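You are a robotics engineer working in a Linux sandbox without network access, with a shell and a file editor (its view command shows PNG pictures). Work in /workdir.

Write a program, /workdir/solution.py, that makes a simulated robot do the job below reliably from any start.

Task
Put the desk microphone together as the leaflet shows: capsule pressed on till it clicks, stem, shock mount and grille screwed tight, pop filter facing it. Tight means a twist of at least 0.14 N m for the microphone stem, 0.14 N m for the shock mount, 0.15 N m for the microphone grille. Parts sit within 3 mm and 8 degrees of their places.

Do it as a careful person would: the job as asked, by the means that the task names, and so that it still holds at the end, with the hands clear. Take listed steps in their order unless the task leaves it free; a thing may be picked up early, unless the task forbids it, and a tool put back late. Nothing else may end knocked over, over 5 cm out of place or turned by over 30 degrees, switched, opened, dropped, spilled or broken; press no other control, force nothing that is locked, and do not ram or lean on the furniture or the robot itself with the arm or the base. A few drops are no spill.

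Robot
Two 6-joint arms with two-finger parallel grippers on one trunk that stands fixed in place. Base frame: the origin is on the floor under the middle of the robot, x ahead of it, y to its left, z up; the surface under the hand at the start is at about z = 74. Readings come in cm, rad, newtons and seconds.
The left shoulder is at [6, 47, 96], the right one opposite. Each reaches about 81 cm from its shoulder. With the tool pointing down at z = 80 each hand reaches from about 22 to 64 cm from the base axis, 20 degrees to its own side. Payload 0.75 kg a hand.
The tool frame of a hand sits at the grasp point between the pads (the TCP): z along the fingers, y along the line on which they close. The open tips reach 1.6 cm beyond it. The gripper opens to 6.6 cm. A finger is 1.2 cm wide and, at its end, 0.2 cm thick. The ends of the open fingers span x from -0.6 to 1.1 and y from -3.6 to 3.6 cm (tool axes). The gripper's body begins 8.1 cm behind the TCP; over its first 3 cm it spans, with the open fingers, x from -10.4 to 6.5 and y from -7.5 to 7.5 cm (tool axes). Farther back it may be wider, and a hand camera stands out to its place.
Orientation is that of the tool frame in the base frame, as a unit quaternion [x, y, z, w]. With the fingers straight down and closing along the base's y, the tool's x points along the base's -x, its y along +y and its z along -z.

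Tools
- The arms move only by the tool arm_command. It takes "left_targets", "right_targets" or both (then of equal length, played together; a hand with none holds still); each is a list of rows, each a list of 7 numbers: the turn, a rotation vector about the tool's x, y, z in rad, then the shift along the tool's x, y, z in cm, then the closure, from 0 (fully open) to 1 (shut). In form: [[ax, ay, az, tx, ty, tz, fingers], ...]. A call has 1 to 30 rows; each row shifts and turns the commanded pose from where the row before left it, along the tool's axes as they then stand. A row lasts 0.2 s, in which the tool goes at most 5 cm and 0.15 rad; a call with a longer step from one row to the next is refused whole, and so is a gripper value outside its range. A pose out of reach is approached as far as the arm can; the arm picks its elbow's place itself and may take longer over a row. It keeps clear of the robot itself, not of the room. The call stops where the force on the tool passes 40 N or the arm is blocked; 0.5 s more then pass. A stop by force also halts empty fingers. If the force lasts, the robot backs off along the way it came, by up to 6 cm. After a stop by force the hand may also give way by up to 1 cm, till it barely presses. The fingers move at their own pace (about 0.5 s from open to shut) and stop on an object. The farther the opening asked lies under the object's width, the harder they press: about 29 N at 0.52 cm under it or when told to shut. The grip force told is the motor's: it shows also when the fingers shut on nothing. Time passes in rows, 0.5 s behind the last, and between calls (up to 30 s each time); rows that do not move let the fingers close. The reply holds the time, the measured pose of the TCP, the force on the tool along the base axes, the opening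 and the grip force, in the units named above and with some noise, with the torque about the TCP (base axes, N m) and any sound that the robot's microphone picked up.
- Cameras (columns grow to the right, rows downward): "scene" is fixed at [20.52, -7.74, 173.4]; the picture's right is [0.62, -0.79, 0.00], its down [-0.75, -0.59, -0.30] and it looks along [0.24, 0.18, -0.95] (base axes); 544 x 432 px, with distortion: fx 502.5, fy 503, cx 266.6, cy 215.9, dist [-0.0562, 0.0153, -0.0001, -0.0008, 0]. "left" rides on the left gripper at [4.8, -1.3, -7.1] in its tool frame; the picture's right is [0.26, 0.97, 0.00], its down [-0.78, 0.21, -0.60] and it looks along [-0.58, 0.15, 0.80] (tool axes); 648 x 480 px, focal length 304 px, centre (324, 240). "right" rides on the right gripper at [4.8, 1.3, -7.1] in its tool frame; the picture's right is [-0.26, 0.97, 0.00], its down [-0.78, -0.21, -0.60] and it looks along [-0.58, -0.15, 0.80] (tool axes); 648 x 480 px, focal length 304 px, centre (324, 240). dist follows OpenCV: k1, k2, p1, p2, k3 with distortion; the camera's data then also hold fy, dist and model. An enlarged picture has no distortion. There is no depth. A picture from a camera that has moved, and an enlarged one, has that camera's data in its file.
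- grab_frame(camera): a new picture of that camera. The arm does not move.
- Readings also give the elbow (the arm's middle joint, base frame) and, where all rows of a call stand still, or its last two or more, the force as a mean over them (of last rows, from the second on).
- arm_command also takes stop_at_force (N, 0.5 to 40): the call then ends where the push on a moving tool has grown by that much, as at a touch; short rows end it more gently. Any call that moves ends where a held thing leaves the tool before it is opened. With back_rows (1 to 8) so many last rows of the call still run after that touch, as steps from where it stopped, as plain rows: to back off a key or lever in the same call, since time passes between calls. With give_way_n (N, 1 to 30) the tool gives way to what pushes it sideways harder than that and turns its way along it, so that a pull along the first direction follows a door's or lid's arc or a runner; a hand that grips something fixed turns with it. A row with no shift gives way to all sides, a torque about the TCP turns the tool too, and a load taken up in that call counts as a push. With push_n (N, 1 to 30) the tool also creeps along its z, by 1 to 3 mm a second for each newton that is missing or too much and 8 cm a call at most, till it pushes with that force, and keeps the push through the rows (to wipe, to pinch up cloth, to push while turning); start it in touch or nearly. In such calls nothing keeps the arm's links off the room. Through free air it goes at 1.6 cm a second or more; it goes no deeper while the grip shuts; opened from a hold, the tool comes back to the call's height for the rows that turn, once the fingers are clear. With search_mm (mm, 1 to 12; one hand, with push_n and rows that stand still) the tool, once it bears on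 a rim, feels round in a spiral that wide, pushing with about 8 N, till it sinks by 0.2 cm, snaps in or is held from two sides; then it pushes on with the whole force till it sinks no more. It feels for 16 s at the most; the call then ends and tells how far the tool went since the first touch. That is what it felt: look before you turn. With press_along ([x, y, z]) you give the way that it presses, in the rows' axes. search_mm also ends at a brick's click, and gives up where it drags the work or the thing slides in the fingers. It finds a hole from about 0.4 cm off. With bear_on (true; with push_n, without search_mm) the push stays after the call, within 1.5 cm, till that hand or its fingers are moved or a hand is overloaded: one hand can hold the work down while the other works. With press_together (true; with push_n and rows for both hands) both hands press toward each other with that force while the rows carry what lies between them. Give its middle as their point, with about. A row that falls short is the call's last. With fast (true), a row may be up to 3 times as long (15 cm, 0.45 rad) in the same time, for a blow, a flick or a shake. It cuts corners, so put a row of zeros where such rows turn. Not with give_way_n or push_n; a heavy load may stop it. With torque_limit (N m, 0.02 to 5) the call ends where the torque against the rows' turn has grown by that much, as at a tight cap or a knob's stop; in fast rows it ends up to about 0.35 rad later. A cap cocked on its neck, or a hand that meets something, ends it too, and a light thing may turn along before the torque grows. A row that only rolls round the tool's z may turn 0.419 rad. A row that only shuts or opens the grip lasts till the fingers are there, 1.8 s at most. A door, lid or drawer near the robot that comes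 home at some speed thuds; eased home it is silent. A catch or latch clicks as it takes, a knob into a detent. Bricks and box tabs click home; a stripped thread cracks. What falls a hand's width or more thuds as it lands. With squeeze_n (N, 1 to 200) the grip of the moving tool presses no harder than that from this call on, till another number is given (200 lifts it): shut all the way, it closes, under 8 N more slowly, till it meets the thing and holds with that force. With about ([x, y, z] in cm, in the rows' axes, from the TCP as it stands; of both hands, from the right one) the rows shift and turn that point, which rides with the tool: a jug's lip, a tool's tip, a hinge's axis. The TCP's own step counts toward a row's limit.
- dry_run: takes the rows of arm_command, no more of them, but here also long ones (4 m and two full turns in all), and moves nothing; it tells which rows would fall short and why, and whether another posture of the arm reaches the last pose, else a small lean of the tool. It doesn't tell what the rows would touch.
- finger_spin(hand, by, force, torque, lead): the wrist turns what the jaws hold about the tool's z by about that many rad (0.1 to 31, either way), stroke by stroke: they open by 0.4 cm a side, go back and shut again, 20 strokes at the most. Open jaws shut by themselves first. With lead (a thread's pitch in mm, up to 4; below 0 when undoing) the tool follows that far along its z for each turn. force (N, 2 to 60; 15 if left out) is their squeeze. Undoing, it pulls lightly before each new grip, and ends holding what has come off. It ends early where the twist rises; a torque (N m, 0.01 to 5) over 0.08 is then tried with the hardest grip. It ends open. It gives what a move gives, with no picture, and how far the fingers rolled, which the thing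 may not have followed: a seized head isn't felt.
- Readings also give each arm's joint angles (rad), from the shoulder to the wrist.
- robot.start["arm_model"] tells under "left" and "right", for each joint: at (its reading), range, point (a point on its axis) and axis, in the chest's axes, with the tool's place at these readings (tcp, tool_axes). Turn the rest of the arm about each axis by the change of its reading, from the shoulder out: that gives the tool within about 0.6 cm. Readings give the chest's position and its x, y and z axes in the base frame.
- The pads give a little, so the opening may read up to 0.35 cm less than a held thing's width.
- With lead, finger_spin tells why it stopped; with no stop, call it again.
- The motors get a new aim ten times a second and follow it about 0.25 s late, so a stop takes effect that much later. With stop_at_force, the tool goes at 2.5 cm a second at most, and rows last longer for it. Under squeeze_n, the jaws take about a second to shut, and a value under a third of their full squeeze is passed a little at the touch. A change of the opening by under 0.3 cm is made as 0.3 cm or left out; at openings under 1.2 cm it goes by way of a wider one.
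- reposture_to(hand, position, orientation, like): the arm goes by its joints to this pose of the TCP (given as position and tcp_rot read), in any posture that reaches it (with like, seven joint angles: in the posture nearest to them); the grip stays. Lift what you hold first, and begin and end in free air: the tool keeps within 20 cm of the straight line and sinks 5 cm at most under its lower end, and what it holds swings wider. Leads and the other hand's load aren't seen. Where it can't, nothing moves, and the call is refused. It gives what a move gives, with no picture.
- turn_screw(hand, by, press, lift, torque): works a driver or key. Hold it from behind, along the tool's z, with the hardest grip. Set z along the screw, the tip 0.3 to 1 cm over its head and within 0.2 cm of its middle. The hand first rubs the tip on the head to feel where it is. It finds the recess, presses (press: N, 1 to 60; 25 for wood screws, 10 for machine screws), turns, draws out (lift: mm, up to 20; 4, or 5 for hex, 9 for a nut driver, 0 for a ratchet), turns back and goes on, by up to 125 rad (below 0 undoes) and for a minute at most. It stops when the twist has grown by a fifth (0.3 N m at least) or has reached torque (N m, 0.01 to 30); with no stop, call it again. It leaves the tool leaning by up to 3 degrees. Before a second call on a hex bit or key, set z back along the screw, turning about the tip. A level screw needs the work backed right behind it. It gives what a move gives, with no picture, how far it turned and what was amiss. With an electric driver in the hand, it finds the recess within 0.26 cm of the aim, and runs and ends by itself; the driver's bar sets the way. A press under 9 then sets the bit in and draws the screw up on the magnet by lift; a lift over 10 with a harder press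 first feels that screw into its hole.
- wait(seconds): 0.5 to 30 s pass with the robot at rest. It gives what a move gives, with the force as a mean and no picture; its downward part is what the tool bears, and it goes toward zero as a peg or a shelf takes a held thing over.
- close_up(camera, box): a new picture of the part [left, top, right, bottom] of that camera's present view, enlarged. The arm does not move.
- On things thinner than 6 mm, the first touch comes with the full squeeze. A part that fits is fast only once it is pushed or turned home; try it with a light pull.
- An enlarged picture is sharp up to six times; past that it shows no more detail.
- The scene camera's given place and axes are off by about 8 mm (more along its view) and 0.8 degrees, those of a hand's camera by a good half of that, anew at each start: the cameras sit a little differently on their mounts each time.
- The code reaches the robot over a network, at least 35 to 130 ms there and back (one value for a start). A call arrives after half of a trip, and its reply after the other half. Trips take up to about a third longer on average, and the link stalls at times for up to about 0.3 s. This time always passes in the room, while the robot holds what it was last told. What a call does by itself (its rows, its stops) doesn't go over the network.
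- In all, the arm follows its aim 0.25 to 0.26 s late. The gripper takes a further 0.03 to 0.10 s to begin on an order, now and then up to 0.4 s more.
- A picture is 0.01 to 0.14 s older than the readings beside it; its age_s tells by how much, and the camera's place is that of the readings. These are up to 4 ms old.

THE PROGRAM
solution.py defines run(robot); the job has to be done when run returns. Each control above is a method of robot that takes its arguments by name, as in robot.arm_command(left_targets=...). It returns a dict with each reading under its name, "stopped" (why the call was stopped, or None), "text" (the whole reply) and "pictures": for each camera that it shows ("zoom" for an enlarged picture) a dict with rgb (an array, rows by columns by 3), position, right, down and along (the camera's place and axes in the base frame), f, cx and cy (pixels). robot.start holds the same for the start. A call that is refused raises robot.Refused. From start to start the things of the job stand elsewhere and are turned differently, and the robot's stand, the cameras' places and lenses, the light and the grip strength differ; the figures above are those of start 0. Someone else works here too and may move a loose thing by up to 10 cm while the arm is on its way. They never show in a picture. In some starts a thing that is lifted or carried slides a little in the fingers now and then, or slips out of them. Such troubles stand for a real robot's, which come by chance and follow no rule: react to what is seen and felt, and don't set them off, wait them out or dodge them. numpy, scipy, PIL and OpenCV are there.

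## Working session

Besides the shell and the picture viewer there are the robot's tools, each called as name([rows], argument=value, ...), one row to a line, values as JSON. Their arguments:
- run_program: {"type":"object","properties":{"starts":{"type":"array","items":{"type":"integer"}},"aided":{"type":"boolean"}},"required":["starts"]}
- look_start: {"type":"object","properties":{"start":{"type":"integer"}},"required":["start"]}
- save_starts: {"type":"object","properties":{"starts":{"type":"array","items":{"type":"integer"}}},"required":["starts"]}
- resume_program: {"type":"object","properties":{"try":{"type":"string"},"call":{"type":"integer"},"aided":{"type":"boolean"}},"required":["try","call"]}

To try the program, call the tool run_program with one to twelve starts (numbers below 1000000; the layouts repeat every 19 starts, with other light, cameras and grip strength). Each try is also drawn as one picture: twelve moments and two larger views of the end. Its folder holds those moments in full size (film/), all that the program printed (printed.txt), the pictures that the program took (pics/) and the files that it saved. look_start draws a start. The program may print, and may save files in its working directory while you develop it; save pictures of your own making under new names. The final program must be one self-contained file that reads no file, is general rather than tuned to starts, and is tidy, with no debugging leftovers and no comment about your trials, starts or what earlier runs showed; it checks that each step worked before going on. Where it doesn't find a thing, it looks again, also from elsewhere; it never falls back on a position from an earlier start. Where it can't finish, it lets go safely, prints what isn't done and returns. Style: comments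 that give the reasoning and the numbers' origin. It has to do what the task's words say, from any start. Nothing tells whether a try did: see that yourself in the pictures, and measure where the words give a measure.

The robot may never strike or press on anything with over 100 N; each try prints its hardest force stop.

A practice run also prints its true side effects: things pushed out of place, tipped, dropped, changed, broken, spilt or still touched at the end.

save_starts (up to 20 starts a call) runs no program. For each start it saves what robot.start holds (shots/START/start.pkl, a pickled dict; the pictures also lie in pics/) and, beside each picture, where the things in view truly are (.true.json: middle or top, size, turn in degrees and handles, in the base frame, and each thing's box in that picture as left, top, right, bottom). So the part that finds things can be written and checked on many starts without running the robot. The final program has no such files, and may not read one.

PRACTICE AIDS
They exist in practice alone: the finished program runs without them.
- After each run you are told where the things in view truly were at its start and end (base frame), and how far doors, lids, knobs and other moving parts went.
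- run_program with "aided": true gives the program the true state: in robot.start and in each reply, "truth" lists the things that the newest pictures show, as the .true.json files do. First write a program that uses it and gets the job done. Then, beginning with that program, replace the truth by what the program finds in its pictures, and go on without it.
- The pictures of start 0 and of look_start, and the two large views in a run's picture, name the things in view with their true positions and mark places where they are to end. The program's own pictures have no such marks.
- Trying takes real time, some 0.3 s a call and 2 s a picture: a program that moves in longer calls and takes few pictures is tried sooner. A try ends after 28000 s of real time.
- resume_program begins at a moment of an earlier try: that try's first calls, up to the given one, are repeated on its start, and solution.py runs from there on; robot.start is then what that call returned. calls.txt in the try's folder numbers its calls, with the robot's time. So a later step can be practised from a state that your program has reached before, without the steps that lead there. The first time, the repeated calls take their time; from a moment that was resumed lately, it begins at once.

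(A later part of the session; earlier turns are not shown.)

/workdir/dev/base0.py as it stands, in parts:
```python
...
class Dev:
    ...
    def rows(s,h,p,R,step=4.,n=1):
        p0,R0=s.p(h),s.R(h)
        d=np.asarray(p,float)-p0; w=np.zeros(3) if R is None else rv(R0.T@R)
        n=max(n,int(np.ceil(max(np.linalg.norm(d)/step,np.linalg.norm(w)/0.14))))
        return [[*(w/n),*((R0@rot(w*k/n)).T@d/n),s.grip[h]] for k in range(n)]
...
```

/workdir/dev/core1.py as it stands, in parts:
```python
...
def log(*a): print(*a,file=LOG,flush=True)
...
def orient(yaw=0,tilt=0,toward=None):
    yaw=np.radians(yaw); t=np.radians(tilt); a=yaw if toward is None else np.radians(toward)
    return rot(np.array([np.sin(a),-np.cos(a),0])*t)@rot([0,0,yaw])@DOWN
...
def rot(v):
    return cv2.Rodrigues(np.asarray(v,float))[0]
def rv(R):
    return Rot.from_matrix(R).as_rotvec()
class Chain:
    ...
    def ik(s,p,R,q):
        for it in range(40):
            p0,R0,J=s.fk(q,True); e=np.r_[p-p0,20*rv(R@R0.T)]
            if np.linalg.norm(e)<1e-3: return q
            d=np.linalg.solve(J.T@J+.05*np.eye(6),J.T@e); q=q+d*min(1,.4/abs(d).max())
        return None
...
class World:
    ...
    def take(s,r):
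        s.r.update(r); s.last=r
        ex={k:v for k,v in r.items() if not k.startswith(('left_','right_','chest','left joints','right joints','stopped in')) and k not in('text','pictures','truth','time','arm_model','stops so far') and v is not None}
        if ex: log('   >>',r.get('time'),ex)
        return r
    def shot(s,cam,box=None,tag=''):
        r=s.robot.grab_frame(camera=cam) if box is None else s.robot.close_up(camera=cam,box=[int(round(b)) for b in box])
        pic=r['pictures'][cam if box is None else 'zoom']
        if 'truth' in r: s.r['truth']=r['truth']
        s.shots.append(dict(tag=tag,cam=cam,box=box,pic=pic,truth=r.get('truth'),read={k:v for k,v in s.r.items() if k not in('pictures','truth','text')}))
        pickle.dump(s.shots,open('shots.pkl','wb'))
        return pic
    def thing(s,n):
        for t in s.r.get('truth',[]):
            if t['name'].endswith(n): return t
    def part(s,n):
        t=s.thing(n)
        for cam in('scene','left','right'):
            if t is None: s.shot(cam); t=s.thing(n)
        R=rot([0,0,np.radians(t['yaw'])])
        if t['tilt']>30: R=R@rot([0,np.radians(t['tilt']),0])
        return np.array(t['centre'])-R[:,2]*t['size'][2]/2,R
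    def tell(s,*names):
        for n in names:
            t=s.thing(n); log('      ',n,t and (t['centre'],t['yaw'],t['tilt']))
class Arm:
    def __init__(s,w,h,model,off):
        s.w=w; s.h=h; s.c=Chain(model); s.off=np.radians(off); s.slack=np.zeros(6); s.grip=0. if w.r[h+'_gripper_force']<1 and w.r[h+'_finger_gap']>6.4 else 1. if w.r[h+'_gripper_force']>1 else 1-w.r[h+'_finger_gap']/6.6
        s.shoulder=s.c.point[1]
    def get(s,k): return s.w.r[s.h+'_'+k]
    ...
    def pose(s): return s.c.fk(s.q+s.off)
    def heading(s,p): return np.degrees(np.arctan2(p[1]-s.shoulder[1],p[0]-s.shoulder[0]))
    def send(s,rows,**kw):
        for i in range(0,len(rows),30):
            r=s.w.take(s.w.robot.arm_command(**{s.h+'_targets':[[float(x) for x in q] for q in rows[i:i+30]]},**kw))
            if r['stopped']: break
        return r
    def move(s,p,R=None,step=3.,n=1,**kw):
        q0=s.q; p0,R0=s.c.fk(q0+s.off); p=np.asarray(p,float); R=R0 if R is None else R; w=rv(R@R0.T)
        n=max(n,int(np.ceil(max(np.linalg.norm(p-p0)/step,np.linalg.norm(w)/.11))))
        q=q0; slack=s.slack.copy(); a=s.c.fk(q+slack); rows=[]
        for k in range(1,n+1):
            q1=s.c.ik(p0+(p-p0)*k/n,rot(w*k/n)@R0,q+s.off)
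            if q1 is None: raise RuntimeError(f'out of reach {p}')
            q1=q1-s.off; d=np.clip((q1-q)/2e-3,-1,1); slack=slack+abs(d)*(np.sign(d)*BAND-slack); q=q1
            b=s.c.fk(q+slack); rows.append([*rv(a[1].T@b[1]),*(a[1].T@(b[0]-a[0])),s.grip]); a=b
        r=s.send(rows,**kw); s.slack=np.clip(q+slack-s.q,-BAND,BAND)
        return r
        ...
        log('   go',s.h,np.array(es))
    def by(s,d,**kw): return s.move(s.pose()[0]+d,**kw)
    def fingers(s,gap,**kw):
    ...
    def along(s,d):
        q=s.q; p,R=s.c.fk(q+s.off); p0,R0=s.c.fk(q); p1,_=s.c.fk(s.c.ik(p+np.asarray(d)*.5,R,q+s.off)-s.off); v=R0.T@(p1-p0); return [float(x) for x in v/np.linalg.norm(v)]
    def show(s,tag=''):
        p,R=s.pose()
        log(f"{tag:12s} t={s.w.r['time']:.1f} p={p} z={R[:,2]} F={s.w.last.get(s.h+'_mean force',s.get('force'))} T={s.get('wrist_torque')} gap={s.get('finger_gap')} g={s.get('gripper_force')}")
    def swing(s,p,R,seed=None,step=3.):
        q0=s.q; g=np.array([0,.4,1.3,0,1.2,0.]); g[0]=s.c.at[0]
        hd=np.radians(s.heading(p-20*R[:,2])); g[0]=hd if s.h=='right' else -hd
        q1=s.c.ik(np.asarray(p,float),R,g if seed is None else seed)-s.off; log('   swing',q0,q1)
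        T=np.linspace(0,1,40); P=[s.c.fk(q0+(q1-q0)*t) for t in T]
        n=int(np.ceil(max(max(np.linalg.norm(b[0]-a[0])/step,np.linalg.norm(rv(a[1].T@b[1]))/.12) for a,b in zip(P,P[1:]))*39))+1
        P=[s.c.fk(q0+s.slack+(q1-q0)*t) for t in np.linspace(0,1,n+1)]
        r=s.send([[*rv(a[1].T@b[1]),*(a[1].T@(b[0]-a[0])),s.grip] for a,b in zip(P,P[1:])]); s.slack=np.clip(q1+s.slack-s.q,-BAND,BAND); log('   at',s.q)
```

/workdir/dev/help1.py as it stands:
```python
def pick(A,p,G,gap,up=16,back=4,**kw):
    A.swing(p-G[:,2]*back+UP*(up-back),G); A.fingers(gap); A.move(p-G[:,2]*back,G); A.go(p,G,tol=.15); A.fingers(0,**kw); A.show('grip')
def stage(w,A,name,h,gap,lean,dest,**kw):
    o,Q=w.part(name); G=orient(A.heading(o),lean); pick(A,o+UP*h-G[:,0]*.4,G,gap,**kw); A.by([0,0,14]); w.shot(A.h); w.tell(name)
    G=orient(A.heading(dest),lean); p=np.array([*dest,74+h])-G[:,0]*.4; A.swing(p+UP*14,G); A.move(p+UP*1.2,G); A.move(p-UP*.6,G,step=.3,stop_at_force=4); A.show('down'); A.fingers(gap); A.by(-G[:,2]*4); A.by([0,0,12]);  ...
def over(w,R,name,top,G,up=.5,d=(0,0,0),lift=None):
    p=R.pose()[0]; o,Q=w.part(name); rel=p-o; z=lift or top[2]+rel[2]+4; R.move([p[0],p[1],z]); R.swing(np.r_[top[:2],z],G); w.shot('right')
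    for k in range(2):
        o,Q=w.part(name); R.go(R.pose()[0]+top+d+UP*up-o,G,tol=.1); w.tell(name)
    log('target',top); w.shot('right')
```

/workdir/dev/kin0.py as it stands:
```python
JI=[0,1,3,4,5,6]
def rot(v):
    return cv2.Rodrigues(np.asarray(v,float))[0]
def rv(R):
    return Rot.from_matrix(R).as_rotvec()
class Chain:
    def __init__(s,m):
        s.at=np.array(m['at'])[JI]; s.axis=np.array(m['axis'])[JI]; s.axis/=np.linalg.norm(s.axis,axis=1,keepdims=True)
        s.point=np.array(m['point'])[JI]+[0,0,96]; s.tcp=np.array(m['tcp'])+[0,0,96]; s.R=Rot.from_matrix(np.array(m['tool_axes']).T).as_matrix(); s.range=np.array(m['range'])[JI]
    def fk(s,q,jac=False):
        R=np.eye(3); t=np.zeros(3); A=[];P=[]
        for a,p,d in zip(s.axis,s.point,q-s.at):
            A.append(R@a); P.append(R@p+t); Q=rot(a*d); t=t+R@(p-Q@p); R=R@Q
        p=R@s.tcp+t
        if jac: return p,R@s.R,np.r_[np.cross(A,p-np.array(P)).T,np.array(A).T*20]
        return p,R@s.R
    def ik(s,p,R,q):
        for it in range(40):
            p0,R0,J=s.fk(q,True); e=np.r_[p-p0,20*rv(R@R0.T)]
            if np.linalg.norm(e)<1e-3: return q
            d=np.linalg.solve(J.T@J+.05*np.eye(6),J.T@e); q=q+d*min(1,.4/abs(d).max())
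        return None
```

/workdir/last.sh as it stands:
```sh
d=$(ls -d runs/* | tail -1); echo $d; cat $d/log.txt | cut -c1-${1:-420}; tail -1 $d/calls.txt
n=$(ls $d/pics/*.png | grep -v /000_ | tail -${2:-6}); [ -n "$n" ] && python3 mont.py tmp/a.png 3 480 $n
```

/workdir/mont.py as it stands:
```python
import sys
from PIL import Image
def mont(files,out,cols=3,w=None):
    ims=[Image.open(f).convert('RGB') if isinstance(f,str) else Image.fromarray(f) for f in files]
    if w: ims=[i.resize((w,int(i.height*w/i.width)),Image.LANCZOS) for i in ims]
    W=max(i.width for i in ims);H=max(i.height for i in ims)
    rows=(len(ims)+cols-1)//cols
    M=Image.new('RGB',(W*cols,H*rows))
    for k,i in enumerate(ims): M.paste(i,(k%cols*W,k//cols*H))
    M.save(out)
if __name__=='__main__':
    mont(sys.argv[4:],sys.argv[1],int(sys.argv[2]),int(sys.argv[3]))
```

run_program(starts=[1,17,3], aided=true)

```text
start 1: the program ran to its end; ended at 160 s after 128 calls; force stops 0; side effects: none; picture: runs/021_start1/film.png
truly, at the start (base frame, cm): microphone base middle [43.3, -2.9, 75.6], turned 86.0 degrees; microphone body middle [62.6, -7.8, 78.6], turned 104.0 degrees; foam windshield middle [41.4, -15.4, 76.8], turned -94.0 degrees; pop filter post middle [52.8, -16.1, 81.0], turned -76.0 degrees; pop filter middle [54.8, -24.3, 80.2], turned -76.0 degrees; microphone stem middle [48.9, 17.6, 75.2], turned 83.0 degrees; shock mount middle [67.9, 20.7, 76.2], turned -75.0 degrees; microphone capsule middle [54.7, -4.5, 74.9], turned -64.0 degrees; microphone grille middle [41.7, 11.9, 76.2], turned -143.0 degrees; peg board middle [54.0, -20.9, 75.2], turned -76.0 degrees; red sign letter middle [47.5, 26.0, 77.6], turned -98.0 degrees
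truly, at the end (base frame, cm): microphone base middle [43.3, -2.9, 75.6], turned 86.0 degrees; microphone body middle [62.6, -7.8, 78.6], turned 104.0 degrees; foam windshield middle [41.4, -15.4, 76.8], turned -94.0 degrees; pop filter post middle [52.8, -16.1, 81.0], turned -76.0 degrees; pop filter middle [54.8, -24.3, 80.2], turned -76.0 degrees; microphone stem middle [48.9, 17.6, 75.2], turned 83.0 degrees; shock mount middle [67.9, 20.7, 76.2], turned -75.0 degrees; microphone capsule middle [54.7, -4.5, 74.9], turned -64.0 degrees; microphone grille middle [41.7, 11.9, 76.2], turned -143.0 degrees; red sign letter middle [47.5, 26.0, 77.6], turned -98.0 degrees; pink sign letter middle [48.0, 35.5, 77.6], turned -75.0 degrees; purple sign letter middle [47.5, 45.0, 77.6], turned -102.0 degrees; sign rail middle [58.0, 45.0, 75.5], turned -90.0 degrees; green sign letter middle [68.5, 30.0, 77.6], turned 105.0 degrees; orange sign letter middle [48.0, 54.5, 77.6], turned 80.0 degrees; grey sign letter middle [68.0, 40.0, 77.6], turned -85.0 degrees

start 17: the program ran to its end; ended at 164 s after 128 calls; force stops 0; side effects: none; picture: runs/021_start17/film.png
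truly, at the start (base frame, cm): microphone base middle [49.2, 0.1, 75.6], turned 84.0 degrees; microphone body middle [61.3, 12.8, 78.6], turned 47.0 degrees; foam windshield middle [36.4, -21.1, 76.8], turned 99.0 degrees; pop filter post middle [58.5, -12.7, 81.0], turned -89.0 degrees; pop filter middle [58.6, -21.2, 80.2], turned -89.0 degrees; microphone stem middle [35.5, 4.4, 75.2], turned -38.0 degrees; shock mount middle [46.8, 13.0, 76.2], turned 70.0 degrees; microphone capsule middle [31.3, -5.2, 74.9], turned 13.0 degrees; microphone grille middle [41.3, -12.7, 76.2], turned -53.0 degrees; red sign letter middle [42.5, 31.0, 77.6], turned -98.0 degrees; peg board middle [58.5, -17.7, 75.2], turned -89.0 degrees; pink sign letter middle [43.0, 40.5, 77.6], turned -75.0 degrees
truly, at the end (base frame, cm): microphone base middle [49.2, 0.1, 75.6], turned 84.0 degrees; microphone body middle [61.3, 12.8, 78.6], turned 47.0 degrees; foam windshield middle [36.4, -21.1, 76.8], turned 99.0 degrees; pop filter post middle [58.5, -12.7, 81.0], turned -89.0 degrees; pop filter middle [58.6, -21.2, 80.2], turned -89.0 degrees; microphone stem middle [35.5, 4.4, 75.2], turned -38.0 degrees; shock mount middle [46.8, 13.0, 76.2], turned 70.0 degrees; microphone capsule middle [31.3, -5.2, 74.9], turned 13.0 degrees; microphone grille middle [41.3, -12.7, 76.2], turned -53.0 degrees; red sign letter middle [42.5, 31.0, 77.6], turned -98.0 degrees; pink sign letter middle [43.0, 40.5, 77.6], turned -75.0 degrees; green sign letter middle [63.5, 35.0, 77.6], turned 105.0 degrees; purple sign letter middle [42.5, 50.0, 77.6], turned -102.0 degrees; sign rail middle [53.0, 50.0, 75.5], turned -90.0 degrees; grey sign letter middle [63.0, 45.0, 77.6], turned -85.0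 degrees; orange sign letter middle [43.0, 59.5, 77.6], turned 80.0 degrees

start 3: the program ran to its end; ended at 165 s after 128 calls; force stops 0; side effects: none; picture: runs/021_start3/film.png
truly, at the start (base frame, cm): microphone base middle [51.7, -1.0, 75.6], turned 105.0 degrees; microphone body middle [54.5, 12.0, 78.6], turned 58.0 degrees; foam windshield middle [37.8, -22.9, 76.8], turned -97.0 degrees; pop filter post middle [56.9, -15.5, 81.0], turned -73.0 degrees; pop filter middle [59.4, -23.6, 80.2], turned -73.0 degrees; microphone stem middle [32.4, -2.0, 75.2], turned 54.0 degrees; shock mount middle [38.3, 8.6, 76.2], turned -92.0 degrees; microphone capsule middle [29.8, 8.3, 74.9], turned -103.0 degrees; microphone grille middle [34.8, -13.9, 76.2], turned 7.0 degrees; peg board middle [58.4, -20.3, 75.2], turned -73.0 degrees; red sign letter middle [42.5, 26.0, 77.6], turned -98.0 degrees; wooden grip middle [48.0, -66.0, 77.7], turned -90.0 degrees; microphone leaflet middle [77.8, -8.7, 87.3], turned -89.0 degrees
truly, at the end (base frame, cm): microphone base middle [51.7, -1.0, 75.6], turned 105.0 degrees; microphone body middle [54.5, 12.0, 78.6], turned 58.0 degrees; foam windshield middle [37.8, -22.9, 76.8], turned -97.0 degrees; pop filter post middle [56.9, -15.5, 81.0], turned -73.0 degrees; pop filter middle [59.4, -23.6, 80.2], turned -73.0 degrees; microphone stem middle [32.4, -2.0, 75.2], turned 54.0 degrees; shock mount middle [38.3, 8.6, 76.2], turned -92.0 degrees; microphone capsule middle [29.8, 8.3, 74.9], turned -103.0 degrees; microphone grille middle [34.8, -13.9, 76.2], turned 7.0 degrees; red sign letter middle [42.5, 26.0, 77.6], turned -98.0 degrees; pink sign letter middle [43.0, 35.5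, 77.6], turned -75.0 degrees; purple sign letter middle [42.5, 45.0, 77.6], turned -102.0 degrees; green sign letter middle [63.5, 30.0, 77.6], turned 105.0 degrees; sign rail middle [53.0, 45.0, 75.5], turned -90.0 degrees; grey sign letter middle [63.0, 40.0, 77.6], turned -85.0 degrees; orange sign letter middle [43.0, 54.5, 77.6], turned 80.0 degrees
```

```bash
cd /workdir; python3 - <<E
import pickle,numpy as np,cv2
from scipy.spatial.transform import Rotation as Rot
exec(open('dev/kin0.py').read())
np.set_printoptions(suppress=True,linewidth=200,precision=1)
for st in(1,17,3):
    D,m=pickle.load(open(f'runs/021_start{st}/id.pkl','rb'))
    for i in range(0,len(D),6):
        c=Chain(m[D[i][0]]); E=np.array([(d[1]-d[2])*1e3 for d in D[i+1:i+6]]); S=np.array([d[3] for d in D[i+1:i+6]])
        up=np.array([E[S[:,j]>0,j].mean() for j in range(6)]); dn=np.array([E[S[:,j]<0,j].mean() for j in range(6)])
        p,R,J=c.fk(D[i][1],True); 
        if st==1 or i%18==0: print(st,D[i][0][0],'lever',J[2,[1,2,4]],'mid',(up+dn)/2,'band',(up-dn)/2,'sd',(E-np.where(S>0,up,dn)).std(0)*1.3)
E
```

```text
1 r lever [-46.4 -29.5  -0.5] mid [  0.9 -16.7 -11.   -0.2   1.8   1. ] band [ 3.8 15.4  4.5  6.1  2.7  0.8] sd [1.2 1.9 3.6 1.9 3.3 2.1]
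1 r lever [-26.5 -26.6   0.5] mid [-0.7 -7.7 -9.7 -0.6  0.9  1.4] band [2.  7.3 8.2 2.8 4.4 5. ] sd [2.6 3.2 3.1 1.4 2.3 1.4]
1 r lever [-41.4 -29.6  -1.5] mid [  0.4 -15.4  -6.9  -1.3   0.3   1.5] band [ 3.  13.8  4.9  2.2  5.9  3.1] sd [1.  1.6 3.  2.  3.  2.3]
1 r lever [-51.8 -30.3  -0.5] mid [ -0.7 -25.   -0.8  -0.3  -2.9  -0.2] band [ 1.4 14.2  4.5  1.9  2.6  4.2] sd [2.5 0.8 1.9 2.6 3.7 3.7]
1 r lever [-55.3 -31.5  -1.5] mid [  0.2 -23.7  -7.5  -2.8  -1.   -0.9] band [ 1.2 16.4  5.5  2.8  4.1  2.3] sd [1.3 4.  6.6 1.1 6.  5.1]
1 r lever [-63.5 -38.5  -8.7] mid [ -0.8 -22.7  -7.5  -0.6  -6.2   0.9] band [ 2.5 14.9 10.5  0.2  1.6  5.9] sd [1.1 3.7 7.9 2.3 5.2 2.5]
1 r lever [-61.7 -38.2  -8.7] mid [  2.1 -20.9 -12.5  -3.2  -1.9   3. ] band [ 0.8 18.  -0.2  3.6  7.2 -1.4] sd [2.1 3.7 9.2 3.6 5.8 3.9]
1 r lever [-47.9 -28.9   0.5] mid [ -1.1 -21.2  -5.6   1.2  -1.    0.7] band [ 2.7 15.5  3.5  4.1  1.2  3.6] sd [1.  2.2 2.4 3.  1.3 1. ]
1 r lever [-40.6 -39.4 -10.4] mid [ -0.4 -12.6  -8.9   1.1  -0.1   0.4] band [ 3.6 11.4  6.2  2.   3.9  0.6] sd [4.2 1.5 3.3 5.5 3.3 7.4]
1 l lever [-46.  -29.1  -0.5] mid [ -0.9 -19.8  -6.    2.4  -0.9  -2.4] band [ 1.7 12.8  8.5  4.5  4.5  2.1] sd [1.5 1.7 1.7 1.2 2.4 2.2]
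1 l lever [-28.1 -29.7  -1.5] mid [-0.9 -8.6 -8.   1.8  1.6 -0.9] band [2.7 8.9 7.8 4.  5.3 2. ] sd [2.2 3.3 2.3 1.7 1.7 1.9]
1 l lever [-40.4 -28.6  -0.5] mid [  1.5 -14.9  -8.4   0.   -0.2   3.9] band [ 1.8 12.9  7.7  3.8  4.9  6.1] sd [2.7 1.1 2.7 1.4 2.  3.1]
1 l lever [-51.9 -29.3   0.5] mid [ -0.8 -20.8  -8.7   1.7   1.8  -2.2] band [ 1.7 13.5  6.8  3.4  3.5  4. ] sd [1.3 2.3 4.6 1.2 3.4 2.5]
1 l lever [-54.2 -29.5   0.5] mid [ -1.2 -20.4 -11.5   2.4   3.1  -2.2] band [ 1.4 14.6  6.3  2.2  3.1  3.9] sd [1.  1.2 1.8 1.5 3.2 1.1]
1 l lever [-65.4 -41.3 -11.2] mid [  0.5 -25.1 -10.9  -0.6  -1.    1.9] band [ 0.8 15.8  7.3  2.7  4.3  3.7] sd [1.4 2.3 2.2 0.8 2.4 0.9]
1 l lever [-62.7 -40.2 -10.4] mid [ -1.1 -23.1  -6.9   2.4  -4.9  -4.1] band [ 0.4 16.1  9.4  4.8  6.1  5.1] sd [1.6 2.  3.2 2.3 1.  2.9]
1 l lever [-46.9 -27.9   1.5] mid [ -0.2 -16.4 -12.    1.9   2.6   1.2] band [ 1.6 11.8  9.7  3.   2.8  3.6] sd [1.3 1.  3.7 1.6 1.3 2.1]
1 l lever [-40.8 -38.1  -9.5] mid [  0.5 -13.9  -8.2  -1.4   0.1   0.1] band [ 4.3  9.8 10.   3.4  6.6  3. ] sd [1.2 1.5 1.7 2.4 3.2 3.8]
17 r lever [-46.4 -29.5  -0.5] mid [ -2.9 -19.5  -7.3   0.1   0.5  -3.8] band [ 3.3 15.2  8.   3.5  4.2  0.9] sd [0.7 5.  5.3 2.5 3.5 4.2]
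17 r lever [-51.8 -30.3  -0.5] mid [ -0.  -23.7  -5.4   0.1  -0.6   1. ] band [ 0.8 14.9  8.3  3.2  4.4  3.5] sd [2.1 3.1 5.2 1.8 3.3 3.2]
17 r lever [-61.7 -38.2  -8.6] mid [  0.7 -23.6  -4.3  -1.3  -6.2   1.8] band [-0.  19.8  1.9  4.1  6.9 -1.3] sd [3.7 5.6 7.6 3.6 3.  4.1]
17 l lever [-46.  -29.1  -0.5] mid [ -0.9 -18.8  -5.8   0.4  -1.4   0.1] band [ 1.8 12.3  5.9  3.5  0.4  3.9] sd [2.  0.2 1.9 3.  3.1 2.8]
17 l lever [-51.9 -29.3   0.5] mid [ -0.3 -20.6  -9.1   0.1   0.9  -1.6] band [ 2.  17.2 12.   4.1  4.4  3.7] sd [1.6 4.9 6.  1.4 3.4 2.2]
17 l lever [-62.7 -40.2 -10.4] mid [ -1.1 -20.2 -13.5   3.    0.   -3. ] band [ 0.4 16.9  8.8  5.2  4.2  4. ] sd [2.8 1.7 3.7 3.8 4.5 5.2]
3 r lever [-46.4 -29.5  -0.5] mid [ -1.8 -17.4  -9.3   2.3   0.8  -2.2] band [ 1.3 14.3  9.2  1.8  5.   4.5] sd [0.8 1.6 2.1 0.9 3.1 1.5]
3 r lever [-51.8 -30.3  -0.5] mid [  0.7 -20.7  -9.2  -1.7   0.7   0.4] band [-0.5 17.3 11.3  4.5  6.1  5.3] sd [1.  2.2 3.7 1.1 3.7 1.7]
3 r lever [-61.7 -38.2  -8.7] mid [ -0.2 -21.7 -10.6  -0.4  -1.1   0.1] band [-0.3 17.3  4.8  3.5  5.7  0.2] sd [1.  2.9 4.8 2.1 3.8 1.1]
3 l lever [-46.  -29.1  -0.5] mid [ -0.8 -16.9  -9.3   1.2   1.1   0.1] band [ 1.8 13.1  6.8  2.9  3.   3.4] sd [2.3 2.7 3.8 3.4 4.2 3.4]
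3 l lever [-51.9 -29.3   0.5] mid [ -0.1 -21.6  -8.3  -0.    0.9  -0.7] band [ 1.8 13.8  5.9  2.8  2.6  4.7] sd [0.7 1.6 3.4 2.2 3.9 1.5]
3 l lever [-62.7 -40.2 -10.4] mid [ -0.6 -22.5 -10.5   2.3  -0.4  -1.7] band [ 1.3 16.5  8.9  3.1  4.6  3.9] sd [0.8 2.1 3.7 1.7 2.5 3. ]
```

```bash
cd /workdir; python3 - <<'E'
s=open('dev/core1.py').read()
a=s.index("    def move(s,p"); b=s.index("    def by(s,d")
s=s[:a]+'''    def lag(s,q):
        lever=s.c.fk(q,True)[2][2]
        return 1e-3*lever*[0,.39,.28,0,0,0],1e-3*(abs(lever)*[0,.285,.25,0,0,0]+[2,0,0,3,4,3])
    def follow(s,Q,**kw):
        q=s.q; slack=s.slack.copy(); a=s.c.fk(q+slack+s.lag(q)[0]); rows=[]
        for q1 in Q:
            sag,band=s.lag(q1); d=np.clip((q1-q)/2e-3,-1,1); slack=slack+abs(d)*(np.sign(d)*band-slack); q=q1
            b=s.c.fk(q+slack+sag); rows.append([*rv(a[1].T@b[1]),*(a[1].T@(b[0]-a[0])),s.grip]); a=b
        r=s.send(rows,**kw); s.slack=q+slack-s.q if not r['stopped'] else slack*0
        return r
    def move(s,p,R=None,step=3.,n=1,**kw):
        q=s.q; p0,R0=s.c.fk(q+s.off); p=np.asarray(p,float); R=R0 if R is None else R; w=rv(R@R0.T); Q=[]
        n=max(n,int(np.ceil(max(np.linalg.norm(p-p0)/step,np.linalg.norm(w)/.1))))
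        for k in range(1,n+1):
            q=s.c.ik(p0+(p-p0)*k/n,rot(w*k/n)@R0,q+s.off)
            if q is None: raise RuntimeError(f'out of reach {p}')
            q=q-s.off; Q.append(q)
        return s.follow(Q,**kw)
    def go(s,p,R=None,tol=.08,**kw):
        R=s.pose()[1] if R is None else R
        s.move(p,R,**kw); es=[]
        for k in range(8):
            e=np.linalg.norm(s.pose()[0]-p); es.append(round(e,2))
            if e<tol: break
            s.move(p,R)
        log('   go',s.h,np.array(es))
    def glide(s,p,R=None,step=.7):
        p0,R0=s.pose(); R=R0 if R is None else R; n=int(np.ceil(np.linalg.norm(p-p0)/step)); es=[]
        for k in range(1,n+1):
            t=p0+(p-p0)*k/n; s.move(t,R,n=2); es.append(s.pose()[0]-t)
        log('   glide',*np.array(es))
'''+s[b:]
a=s.index("        P=[s.c.fk(q0+s.slack")
s=s[:a]+"        s.follow([q0+(q1-q0)*t for t in np.linspace(0,1,n+1)[1:]]); log('   at',s.q)\n"
s=s.replace("np.linalg.norm(rv(a[1].T@b[1]))/.12","np.linalg.norm(rv(a[1].T@b[1]))/.1")
open('dev/core1.py','w').write(s)
E
cat > dev/exp1.py <<'E'
def run(robot):
    w=World(robot,1); L,R=w.L,w.R; w.shot('right')
    G=orient(50); R.by(UP*1.5)
    for d in((0,0),(.1,0),(0,.2),(-.2,0),(0,-.3),(.3,0),(0,0)):
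        so,sQ=w.part('stem'); o,Q=w.part('mount'); t=R.pose()[0]+so+UP*4.6-o+[*d,0]
        R.move(t+UP*2.4,G); R.glide(t+UP*.2,G); o,Q=w.part('mount'); log(d,'above',o-so-UP*4.6)
        R.move(t-UP*.9,G,n=4); o,Q=w.part('mount'); so,sQ=w.part('stem'); log(d,'   in',o-so-UP*4.6,R.get('force'),w.thing('mount')['tilt'])
        if d!=(0,0) or 1: R.move(t+UP*1.5,G)
    R.glide(t-UP*.9,G); w.tell('mount')
E
cat dev/core1.py dev/help1.py dev/exp1.py > solution.py
```

```text
(no output)
```

resume_program(try="019_start1", call=156, aided=true)

```text
start 1: the program ran to its end; ended at 412 s after 40 calls; force stops 0; side effects: mic mount is still touched; picture: runs/022_start1/film.png
truly, at the start (base frame, cm): microphone base middle [43.3, -2.9, 75.6], turned 86.0 degrees; microphone body middle [62.6, -7.8, 78.6], turned 104.0 degrees; foam windshield middle [41.4, -15.4, 76.8], turned -94.0 degrees; pop filter post middle [52.8, -16.1, 81.0], turned -76.0 degrees; pop filter middle [54.8, -24.3, 80.2], turned -76.0 degrees; microphone stem middle [48.9, 17.6, 75.2], turned 83.0 degrees; shock mount middle [67.9, 20.7, 76.2], turned -75.0 degrees; microphone capsule middle [54.7, -4.5, 74.9], turned -64.0 degrees; microphone grille middle [41.7, 11.9, 76.2], turned -143.0 degrees; peg board middle [54.0, -20.9, 75.2], turned -76.0 degrees; red sign letter middle [47.5, 26.0, 77.6], turned -98.0 degrees
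truly, at the end (base frame, cm): microphone base middle [35.7, -10.6, 75.9], turned 97.0 degrees; microphone body middle [62.6, -7.8, 78.6], turned 104.0 degrees; foam windshield middle [41.1, -19.1, 76.8], turned -85.0 degrees; pop filter post middle [52.8, -16.1, 81.0], turned -76.0 degrees; pop filter middle [54.8, -24.3, 80.2], turned -76.0 degrees; microphone stem middle [34.1, -10.9, 78.9], turned -164.0 degrees; shock mount middle [34.1, -10.9, 82.9], turned -145.0 degrees; microphone capsule middle [54.7, -4.5, 74.9], turned -64.0 degrees; microphone grille middle [41.7, 11.9, 76.2], turned -143.0 degrees; peg board middle [54.0, -20.9, 75.2], turned -76.0 degrees; red sign letter middle [47.5, 26.0, 77.6], turned -98.0 degrees; pink sign letter middle [48.0, 35.5, 77.6], turned -75.0 degrees; purple sign letter middle [47.5, 45.0, 77.6], turned -102.0 degrees; microphone leaflet middle [78.4, -13.7, 87.3], turned -95.0 degrees; orange sign letter middle [48.0, 54.5, 77.6], turned 80.0 degrees
```

```bash
cd /workdir; sh last.sh 200 3
```

```text
runs/022_start1
   glide [0.01 0.02 0.22] [-0.06 -0.04 -0.32] [0.02 0.   0.  ]
(0, 0) above [0.  0.  0.2]
(0, 0)    in [ 0.   0.  -0.4] [-2.7, -3.5, 8.9] 0
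   glide [-0.25 -0.4  -0.55] [-0.24 -0.38 -0.43]
(0.1, 0) above [-0.1 -0.4 -0.2]
(0.1, 0)    in [ 0.   0.  -0.4] [-6.4, -8.8, 10.9] 0
   glide [-0.26 -0.27 -0.72] [-0.15 -0.18 -0.93]
(0, 0.2) above [-0.2  0.1 -0.7]
(0, 0.2)    in [ 0.  -0.1 -0.4] [1.0, -0.2, -6.4] 0
   glide [-0.38 -0.25 -0.87] [-0.25 -0.26 -0.93]
(-0.2, 0) above [-0.4 -0.3 -0.7]
(-0.2, 0)    in [-0.1 -0.1 -0.5] [0.9, 1.8, -9.5] 1
   glide [-0.19 -0.21 -0.54] [-0.26 -0.22 -0.78] [-0.23 -0.11 -0.58]
(0, -0.3) above [-0.2 -0.4 -0.3]
(0, -0.3)    in [ 0.   0.  -0.5] [-1.5, -0.1, -4.0] 0
   glide [-0.26 -0.18 -1.1 ] [-0.27 -0.28 -0.99]
(0.3, 0) above [ 0.1 -0.3 -0.8]
(0.3, 0)    in [ 0.   0.  -0.5] [1.4, 2.6, -10.2] 0
   glide [-0.25 -0.17 -0.94] [-0.41 -0.2  -1.12]
(0, 0) above [-0.4 -0.2 -0.9]
(0, 0)    in [ 0.   0.  -0.5] [1.4, 2.9, -10.6] 0
   glide [-0.06  0.02 -0.2 ]
       mount ([34.1, -10.9, 82.9], -145.0, 1)
196 412.2 s arm_command
```

```bash
cd /workdir; cat >> dev/help1.py <<'E'
def capture(w,R,name,under,h,G,ds,press=.8,sunk=.25,at=(0,0,0)):
    for i,d in enumerate(ds):
        a=i*2.4; d=d*np.array([np.cos(a),np.sin(a),0])
        def rel():
            so,sQ=w.part(under); return w.part(name)[0]-so-UP*h-sQ@at
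        t=R.pose()[0]-rel()+d
        R.move(t+UP*1.6,G); R.glide(t+UP*.15,G); r0=rel()
        R.move(t-UP*press,G,n=4); r1=rel(); log(d,'above',r0,'in',r1,R.get('force'),w.thing(name)['tilt'],w.thing(under)['tilt'])
        if r1[2]<-sunk: return
        R.move(t+UP*1.6,G)
E
cat > dev/exp1.py <<'E'
def run(robot):
    w=World(robot,1); L,R=w.L,w.R; w.shot('right')
    G=orient(50); R.by(UP*1.5)
    capture(w,R,'mount','stem',4.6,G,(.5,.4,.35,.3,.25,.2,.15,.1,0))
    r=w.take(robot.finger_spin(hand='right',by=31,force=15,torque=.2,lead=1.2)); R.show('spin'); w.shot('right'); w.tell('mount','stem','base')
E
cat dev/core1.py dev/help1.py dev/exp1.py > solution.py
```

```text
(no output)
```

resume_program(try="019_start1", call=156, aided=true)

```text
start 1: the program crashed; ended at 375 s after 5 calls; force stops 0; side effects: mic mount is still touched; picture: runs/023_start1/film.png
truly, at the start (base frame, cm): microphone base middle [43.3, -2.9, 75.6], turned 86.0 degrees; microphone body middle [62.6, -7.8, 78.6], turned 104.0 degrees; foam windshield middle [41.4, -15.4, 76.8], turned -94.0 degrees; pop filter post middle [52.8, -16.1, 81.0], turned -76.0 degrees; pop filter middle [54.8, -24.3, 80.2], turned -76.0 degrees; microphone stem middle [48.9, 17.6, 75.2], turned 83.0 degrees; shock mount middle [67.9, 20.7, 76.2], turned -75.0 degrees; microphone capsule middle [54.7, -4.5, 74.9], turned -64.0 degrees; microphone grille middle [41.7, 11.9, 76.2], turned -143.0 degrees; peg board middle [54.0, -20.9, 75.2], turned -76.0 degrees; red sign letter middle [47.5, 26.0, 77.6], turned -98.0 degrees
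truly, at the end (base frame, cm): microphone base middle [38.2, -7.3, 75.6], turned 97.0 degrees; microphone body middle [62.6, -7.8, 78.6], turned 104.0 degrees; foam windshield middle [41.4, -15.4, 76.8], turned -94.0 degrees; pop filter post middle [52.8, -16.1, 81.0], turned -76.0 degrees; pop filter middle [54.8, -24.3, 80.2], turned -76.0 degrees; shock mount middle [36.2, -7.9, 84.1], turned -139.0 degrees; microphone capsule middle [54.7, -4.5, 74.9], turned -64.0 degrees; microphone grille middle [41.7, 11.9, 76.2], turned -143.0 degrees; peg board middle [54.0, -20.9, 75.2], turned -76.0 degrees; red sign letter middle [47.5, 26.0, 77.6], turned -98.0 degrees; pink sign letter middle [48.0, 35.5, 77.6], turned -75.0 degrees; purple sign letter middle [47.5, 45.0, 77.6], turned -102.0 degrees; microphone leaflet middle [78.4, -13.7, 87.3], turned -95.0 degrees; orange sign letter middle [48.0, 54.5, 77.6], turned 80.0 degrees
Traceback (most recent call last):
  File "solution.py", line 148, in run
    capture(w,R,'mount','stem',4.6,G,(.5,.4,.35,.3,.25,.2,.15,.1,0))
    ~~~~~~~^^^^^^^^^^^^^^^^^^^^^^^^^^^^^^^^^^^^^^^^^^^^^^^^^^^^^^^^^
  File "solution.py", line 140, in capture
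    t=R.pose()[0]-rel()+d
                  ~~~^^
  File "solution.py", line 139, in rel
    so,sQ=w.part(under); return w.part(name)[0]-so-UP*h-sQ@at
          ~~~~~~^^^^^^^
  File "solution.py", line 58, in part
    R=rot([0,0,np.radians(t['yaw'])])
                          ~^^^^^^^
TypeError: 'NoneType' object is not subscriptable
```

```bash
cd /workdir; sh last.sh 200 3
```

```text
runs/023_start1
161 374.9 s grab_frame
```

```bash
cd /workdir; cat > dev/exp1.py <<'E'
def run(robot):
    w=World(robot,1); L,R=w.L,w.R; w.shot('right')
    G=orient(50); R.by(UP*1.5)
    capture(w,R,'mount','base',6.8,G,(.5,.4,.35,.3,.25,.2,.15,.1,0),at=(0,1.63,0))
    r=w.take(robot.finger_spin(hand='right',by=31,force=15,torque=.2,lead=1.2)); R.show('spin'); w.shot('right'); w.tell('mount','stem','base')
E
cat dev/core1.py dev/help1.py dev/exp1.py > solution.py
```

```text
(no output)
```

resume_program(try="019_start1", call=156, aided=true)

```text
start 1: the program ran to its end; ended at 444 s after 50 calls; force stops 0; side effects: none; picture: runs/024_start1/film.png
truly, at the start (base frame, cm): microphone base middle [43.3, -2.9, 75.6], turned 86.0 degrees; microphone body middle [62.6, -7.8, 78.6], turned 104.0 degrees; foam windshield middle [41.4, -15.4, 76.8], turned -94.0 degrees; pop filter post middle [52.8, -16.1, 81.0], turned -76.0 degrees; pop filter middle [54.8, -24.3, 80.2], turned -76.0 degrees; microphone stem middle [48.9, 17.6, 75.2], turned 83.0 degrees; shock mount middle [67.9, 20.7, 76.2], turned -75.0 degrees; microphone capsule middle [54.7, -4.5, 74.9], turned -64.0 degrees; microphone grille middle [41.7, 11.9, 76.2], turned -143.0 degrees; peg board middle [54.0, -20.9, 75.2], turned -76.0 degrees; red sign letter middle [47.5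, 26.0, 77.6], turned -98.0 degrees
truly, at the end (base frame, cm): microphone base middle [38.2, -7.3, 75.6], turned 97.0 degrees; microphone body middle [62.6, -7.8, 78.6], turned 104.0 degrees; foam windshield middle [41.4, -15.4, 76.8], turned -94.0 degrees; pop filter post middle [52.8, -16.1, 81.0], turned -76.0 degrees; pop filter middle [54.8, -24.3, 80.2], turned -76.0 degrees; microphone stem middle [36.5, -7.5, 78.5], turned -164.0 degrees; shock mount middle [38.8, -4.2, 77.7], turned 12.0 degrees; microphone capsule middle [54.7, -4.5, 74.9], turned -64.0 degrees; microphone grille middle [41.7, 11.9, 76.2], turned -143.0 degrees; peg board middle [54.0, -20.9, 75.2], turned -76.0 degrees; red sign letter middle [47.5, 26.0, 77.6], turned -98.0 degrees; pink sign letter middle [48.0, 35.5, 77.6], turned -75.0 degrees; purple sign letter middle [47.5, 45.0, 77.6], turned -102.0 degrees; microphone leaflet middle [78.4, -13.7, 87.3], turned -95.0 degrees; orange sign letter middle [48.0, 54.5, 77.6], turned 80.0 degrees
```

```bash
cd /workdir; sh last.sh 200 3
```

```text
runs/024_start1
   glide [-0.03 -0.22 -0.52] [ 0.   -0.11 -0.15] [-0.07 -0.09 -0.14]
[0.5 0.  0. ] above [ 0.42 -0.1  -0.  ] in [ 0.72 -0.   -0.1 ] [0.7, 0.4, 7.9] 11 0
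   glide [-0.05  0.01  0.07] [-0.13 -0.1   0.  ]
[-0.29  0.27  0.  ] above [-0.48  0.2   0.2 ] in [-0.18  0.4   0.2 ] [-2.6, -4.1, 17.7] 13 0
   glide [0.04 0.17 0.18] [-0.01  0.14 -0.03]
[ 0.03 -0.35  0.  ] above [ 0.02 -0.2   0.1 ] in [ 0.32 -0.    0.1 ] [0.1, -2.0, 17.6] 15 0
   glide [-0.01  0.17  0.25] [ 0.03  0.15 -0.01]
[0.18 0.24 0.  ] above [0.22 0.4  0.1 ] in [ 0.42  0.5  -0.  ] [-1.1, 0.2, 13.5] 16 0
   glide [-0.04  0.07  0.2 ] [0.01 0.01 0.09]
[-0.25 -0.04  0.  ] above [-0.28 -0.    0.3 ] in [-0.08  0.2   0.2 ] [-1.8, -4.5, 17.8] 17 0
   glide [-0.08  0.04 -0.4 ] [-0.09  0.14  0.02]
[ 0.17 -0.11  0.  ] above [0.02 0.1  0.2 ] in [0.32 0.3  0.1 ] [-1.0, -2.0, 16.2] 18 0
   glide [-0.    0.09 -0.18] [0.04 0.19 0.2 ]
[-0.04  0.14  0.  ] above [-0.08  0.3   0.3 ] in [0.12 0.4  0.1 ] [-0.8, -1.7, 15.6] 20 0
   glide [0.13 0.21 0.48] [0.13 0.21 0.08]
[-0.05 -0.09  0.  ] above [0.02 0.1  0.2 ] in [0.32 0.4  0.1 ] [0.3, 0.2, 16.1] 20 0
   glide [ 0.02  0.15 -0.16] [0.03 0.21 0.14]
[0. 0. 0.] above [0.02 0.2  0.2 ] in [0.22 0.3  0.1 ] [-0.3, -1.5, 16.9] 20 0
   >> 443.8 {'stopped': 'the grip shut on nothing', 'fingers rolled': 2.618, 'strokes': 2}
spin         t=443.8 p=[36.93 -7.12 84.59] z=[ 0.01  0.01 -1.  ] F=[0.33, 0.52, 0.22] T=[-0.03, 0.06, -0.01] gap=0.0 g=25.7
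       mount ([38.8, -4.2, 77.7], 12.0, 54)
       stem ([36.5, -7.5, 78.5], -164.0, 0)
       base ([38.2, -7.3, 75.6], 97.0, 0)
206 443.9 s grab_frame
```

```bash
cd /workdir; cat > dev/exp1.py <<'E'
def run(robot):
    w=World(robot,1); L,R=w.L,w.R; w.shot('right')
    G=orient(50); R.by(UP*1.5); R.by(UP*.5)
    capture(w,R,'mount','base',6.8,G,(.3,.3,.25,.25,.2,.2,.15,.15,.1,.1,0,0),at=(0,1.63,0),press=.4,sunk=.15)
    R.by(-UP*.5,n=3); w.tell('mount'); R.show()
    r=w.take(robot.finger_spin(hand='right',by=31,force=15,torque=.2,lead=1.2)); R.show('spin'); w.shot('right'); w.tell('mount','stem','base')
E
cat dev/core1.py dev/help1.py dev/exp1.py > solution.py
```

```text
(no output)
```

resume_program(try="019_start1", call=156, aided=true)

```text
start 1: the program ran to its end; ended at 475 s after 41 calls; force stops 0; side effects: none; picture: runs/025_start1/film.png
truly, at the start (base frame, cm): microphone base middle [43.3, -2.9, 75.6], turned 86.0 degrees; microphone body middle [62.6, -7.8, 78.6], turned 104.0 degrees; foam windshield middle [41.4, -15.4, 76.8], turned -94.0 degrees; pop filter post middle [52.8, -16.1, 81.0], turned -76.0 degrees; pop filter middle [54.8, -24.3, 80.2], turned -76.0 degrees; microphone stem middle [48.9, 17.6, 75.2], turned 83.0 degrees; shock mount middle [67.9, 20.7, 76.2], turned -75.0 degrees; microphone capsule middle [54.7, -4.5, 74.9], turned -64.0 degrees; microphone grille middle [41.7, 11.9, 76.2], turned -143.0 degrees; peg board middle [54.0, -20.9, 75.2], turned -76.0 degrees; red sign letter middle [47.5, 26.0, 77.6], turned -98.0 degrees
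truly, at the end (base frame, cm): microphone base middle [38.1, -7.3, 75.6], turned 96.0 degrees; microphone body middle [62.6, -7.8, 78.6], turned 104.0 degrees; foam windshield middle [41.4, -15.4, 76.8], turned -94.0 degrees; pop filter post middle [52.8, -16.1, 81.0], turned -76.0 degrees; pop filter middle [54.8, -24.3, 80.2], turned -76.0 degrees; microphone stem middle [36.5, -7.5, 78.5], turned -165.0 degrees; shock mount middle [36.5, -7.5, 82.2], turned -112.0 degrees; microphone capsule middle [54.7, -4.5, 74.9], turned -64.0 degrees; microphone grille middle [41.7, 11.9, 76.2], turned -143.0 degrees; peg board middle [54.0, -20.9, 75.2], turned -76.0 degrees; red sign letter middle [47.5, 26.0, 77.6], turned -98.0 degrees; pink sign letter middle [48.0, 35.5, 77.6], turned -75.0 degrees; purple sign letter middle [47.5, 45.0, 77.6], turned -102.0 degrees; microphone leaflet middle [78.4, -13.7, 87.3], turned -95.0 degrees; orange sign letter middle [48.0, 54.5, 77.6], turned 80.0 degrees
```

```bash
cd /workdir; sh last.sh 200 3 | grep -v glide
```

```text
runs/025_start1
[0.3 0.  0. ] above [ 0.22 -0.1  -0.  ] in [ 0.32 -0.   -0.  ] [-0.5, -0.2, 9.2] 2 0
[-0.22  0.2   0.  ] above [-0.28  0.2  -0.  ] in [-0.18  0.4  -0.  ] [-1.8, 0.1, 6.7] 3 0
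[ 0.02 -0.25  0.  ] above [-0.08 -0.1  -0.  ] in [-0.08 -0.   -0.  ] [1.1, 2.4, 5.4] 4 0
[0.15 0.2  0.  ] above [0.22 0.3  0.1 ] in [ 0.32  0.3  -0.  ] [-0.5, -0.4, 7.5] 4 0
[-0.2  -0.03  0.  ] above [-0.38 -0.   -0.  ] in [-0.48  0.1  -0.  ] [-2.6, -1.7, 9.8] 6 0
[ 0.17 -0.11  0.  ] above [0.12 0.1  0.5 ] in [0.22 0.1  0.1 ] [-1.0, 0.9, 15.1] 8 0
[-0.04  0.14  0.  ] above [-0.08  0.4   0.3 ] in [-0.08  0.4  -0.2 ] [-0.6, -0.5, 10.1] 8 0
       mount ([36.5, -7.1, 82.8], -144.0, 8)
             t=411.1 p=[36.82 -6.74 83.42] z=[-0. -0. -1.] F=[-3.2, -4.3, 13.2] T=[0.0, 0.33, 0.1] gap=5.23 g=31.5
   >> 474.9 {'fingers rolled': 18.326, 'strokes': 7}
spin         t=474.9 p=[36.55 -7.68 81.8 ] z=[-0.02 -0.02 -1.  ] F=[0.72, 1.01, -0.59] T=[0.07, -0.03, -0.02] gap=6.59 g=0.0
       mount ([36.5, -7.5, 82.2], -112.0, 0)
       stem ([36.5, -7.5, 78.5], -165.0, 0)
       base ([38.1, -7.3, 75.6], 96.0, 0)
197 475.0 s grab_frame
```

```bash
cd /workdir; python3 - <<'E'
s=open('dev/core1.py').read()
a=s.index("    def follow(s,Q"); b=s.index("    def move(s,p")
s=s[:a]+'''    def follow(s,Q,press=False,**kw):
        q0=q=s.q; slack=s.slack.copy(); a=s.c.fk(q+slack+s.lag(q)[0]); rows=[]
        for q1 in Q:
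            sag,band=s.lag(q1); d=np.clip((q1-q0)/2e-3,-1,1); slack=s.slack+abs(d)*(np.sign(d)*band-s.slack); q=q1
            b=s.c.fk(q+slack+sag); rows.append([*rv(a[1].T@b[1]),*(a[1].T@(b[0]-a[0])),s.grip]); a=b
        r=s.send(rows,**kw); m=s.q; s.slack=q+slack-m
        if r['stopped']: s.slack*=0; s.var=np.full(6,10.)
        elif not press:
            s.var=s.var+.05+(abs(q-q0).max()/.1)**2; moved=(abs(m-q0)>3e-3)&((m-q0)*(q-q0)>0)
            seen=np.where(moved,np.sign(m-q0)*band,np.clip(s.slack,-band,band)); K=s.var/(s.var+1)*(seen!=s.slack)
            s.slack+=K*(seen-s.slack); s.var*=1-K
        return r
'''+s[b:]
s=s.replace("s.slack=np.zeros(6);","s.slack=np.zeros(6); s.var=np.full(6,10.);")
open('dev/core1.py','w').write(s)
E
cat > dev/exp2.py <<'E'
def run(robot):
    w=World(robot,1); L,R=w.L,w.R; L.move([25,35,108],orient(-30)); rng=np.random.default_rng(0)
    for P in((35,-6,86),(35,-6,93),(40,-22,90)):
        P=np.array(P,float); G=orient(R.heading(P)); R.swing(P+UP*3,G)
        for mode in range(4):
            E=[]
            for k in range(10):
                t=P+[*rng.uniform(-.2,.2,2),0]; R.move(t+UP*1.6,G); R.move(t+UP*.7,G,n=(1,2,5,2)[mode]); e0=R.pose()[0]-t-UP*.7
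                if mode<3: R.move(t,G,n=(1,3,8)[mode])
                else: 
                    d=np.array(R.along(-UP))*.7/4; R.send([[0,0,0,*d,0]]*4)
                E.append(np.r_[e0,R.pose()[0]-t])
            E=np.array(E)[1:]; E[:,:3]=E[:,:3]@G; E[:,3:]=E[:,3:]@G; log(P,mode,'mean',E.mean(0),'sd',E.std(0),'diff sd',(E[:,3:]-E[:,:3]).std(0))
E
cat dev/core1.py dev/exp2.py > solution.py
```

```text
(no output)
```

run_program(starts=[1], aided=true)

```text
start 1: the program ran to its end; ended at 394 s after 364 calls; force stops 0; side effects: none; picture: runs/026_start1/film.png
truly, at the start (base frame, cm): microphone base middle [43.3, -2.9, 75.6], turned 86.0 degrees; microphone body middle [62.6, -7.8, 78.6], turned 104.0 degrees; foam windshield middle [41.4, -15.4, 76.8], turned -94.0 degrees; pop filter post middle [52.8, -16.1, 81.0], turned -76.0 degrees; pop filter middle [54.8, -24.3, 80.2], turned -76.0 degrees; microphone stem middle [48.9, 17.6, 75.2], turned 83.0 degrees; shock mount middle [67.9, 20.7, 76.2], turned -75.0 degrees; microphone capsule middle [54.7, -4.5, 74.9], turned -64.0 degrees; microphone grille middle [41.7, 11.9, 76.2], turned -143.0 degrees; peg board middle [54.0, -20.9, 75.2], turned -76.0 degrees; red sign letter middle [47.5, 26.0, 77.6], turned -98.0 degrees
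truly, at the end (base frame, cm): microphone base middle [43.3, -2.9, 75.6], turned 86.0 degrees; microphone body middle [62.6, -7.8, 78.6], turned 104.0 degrees; foam windshield middle [41.4, -15.4, 76.8], turned -94.0 degrees; pop filter post middle [52.8, -16.1, 81.0], turned -76.0 degrees; pop filter middle [54.8, -24.3, 80.2], turned -76.0 degrees; microphone stem middle [48.9, 17.6, 75.2], turned 83.0 degrees; shock mount middle [67.9, 20.7, 76.2], turned -75.0 degrees; microphone capsule middle [54.7, -4.5, 74.9], turned -64.0 degrees; microphone grille middle [41.7, 11.9, 76.2], turned -143.0 degrees; peg board middle [54.0, -20.9, 75.2], turned -76.0 degrees; pink sign letter middle [48.0, 35.5, 77.6], turned -75.0 degrees; red sign letter middle [47.5, 26.0, 77.6], turned -98.0 degrees; microphone leaflet middle [78.4, -13.7, 87.3], turned -95.0 degrees; purple sign letter middle [47.5, 45.0, 77.6], turned -102.0 degrees; orange sign letter middle [48.0, 54.5, 77.6], turned 80.0 degrees
```

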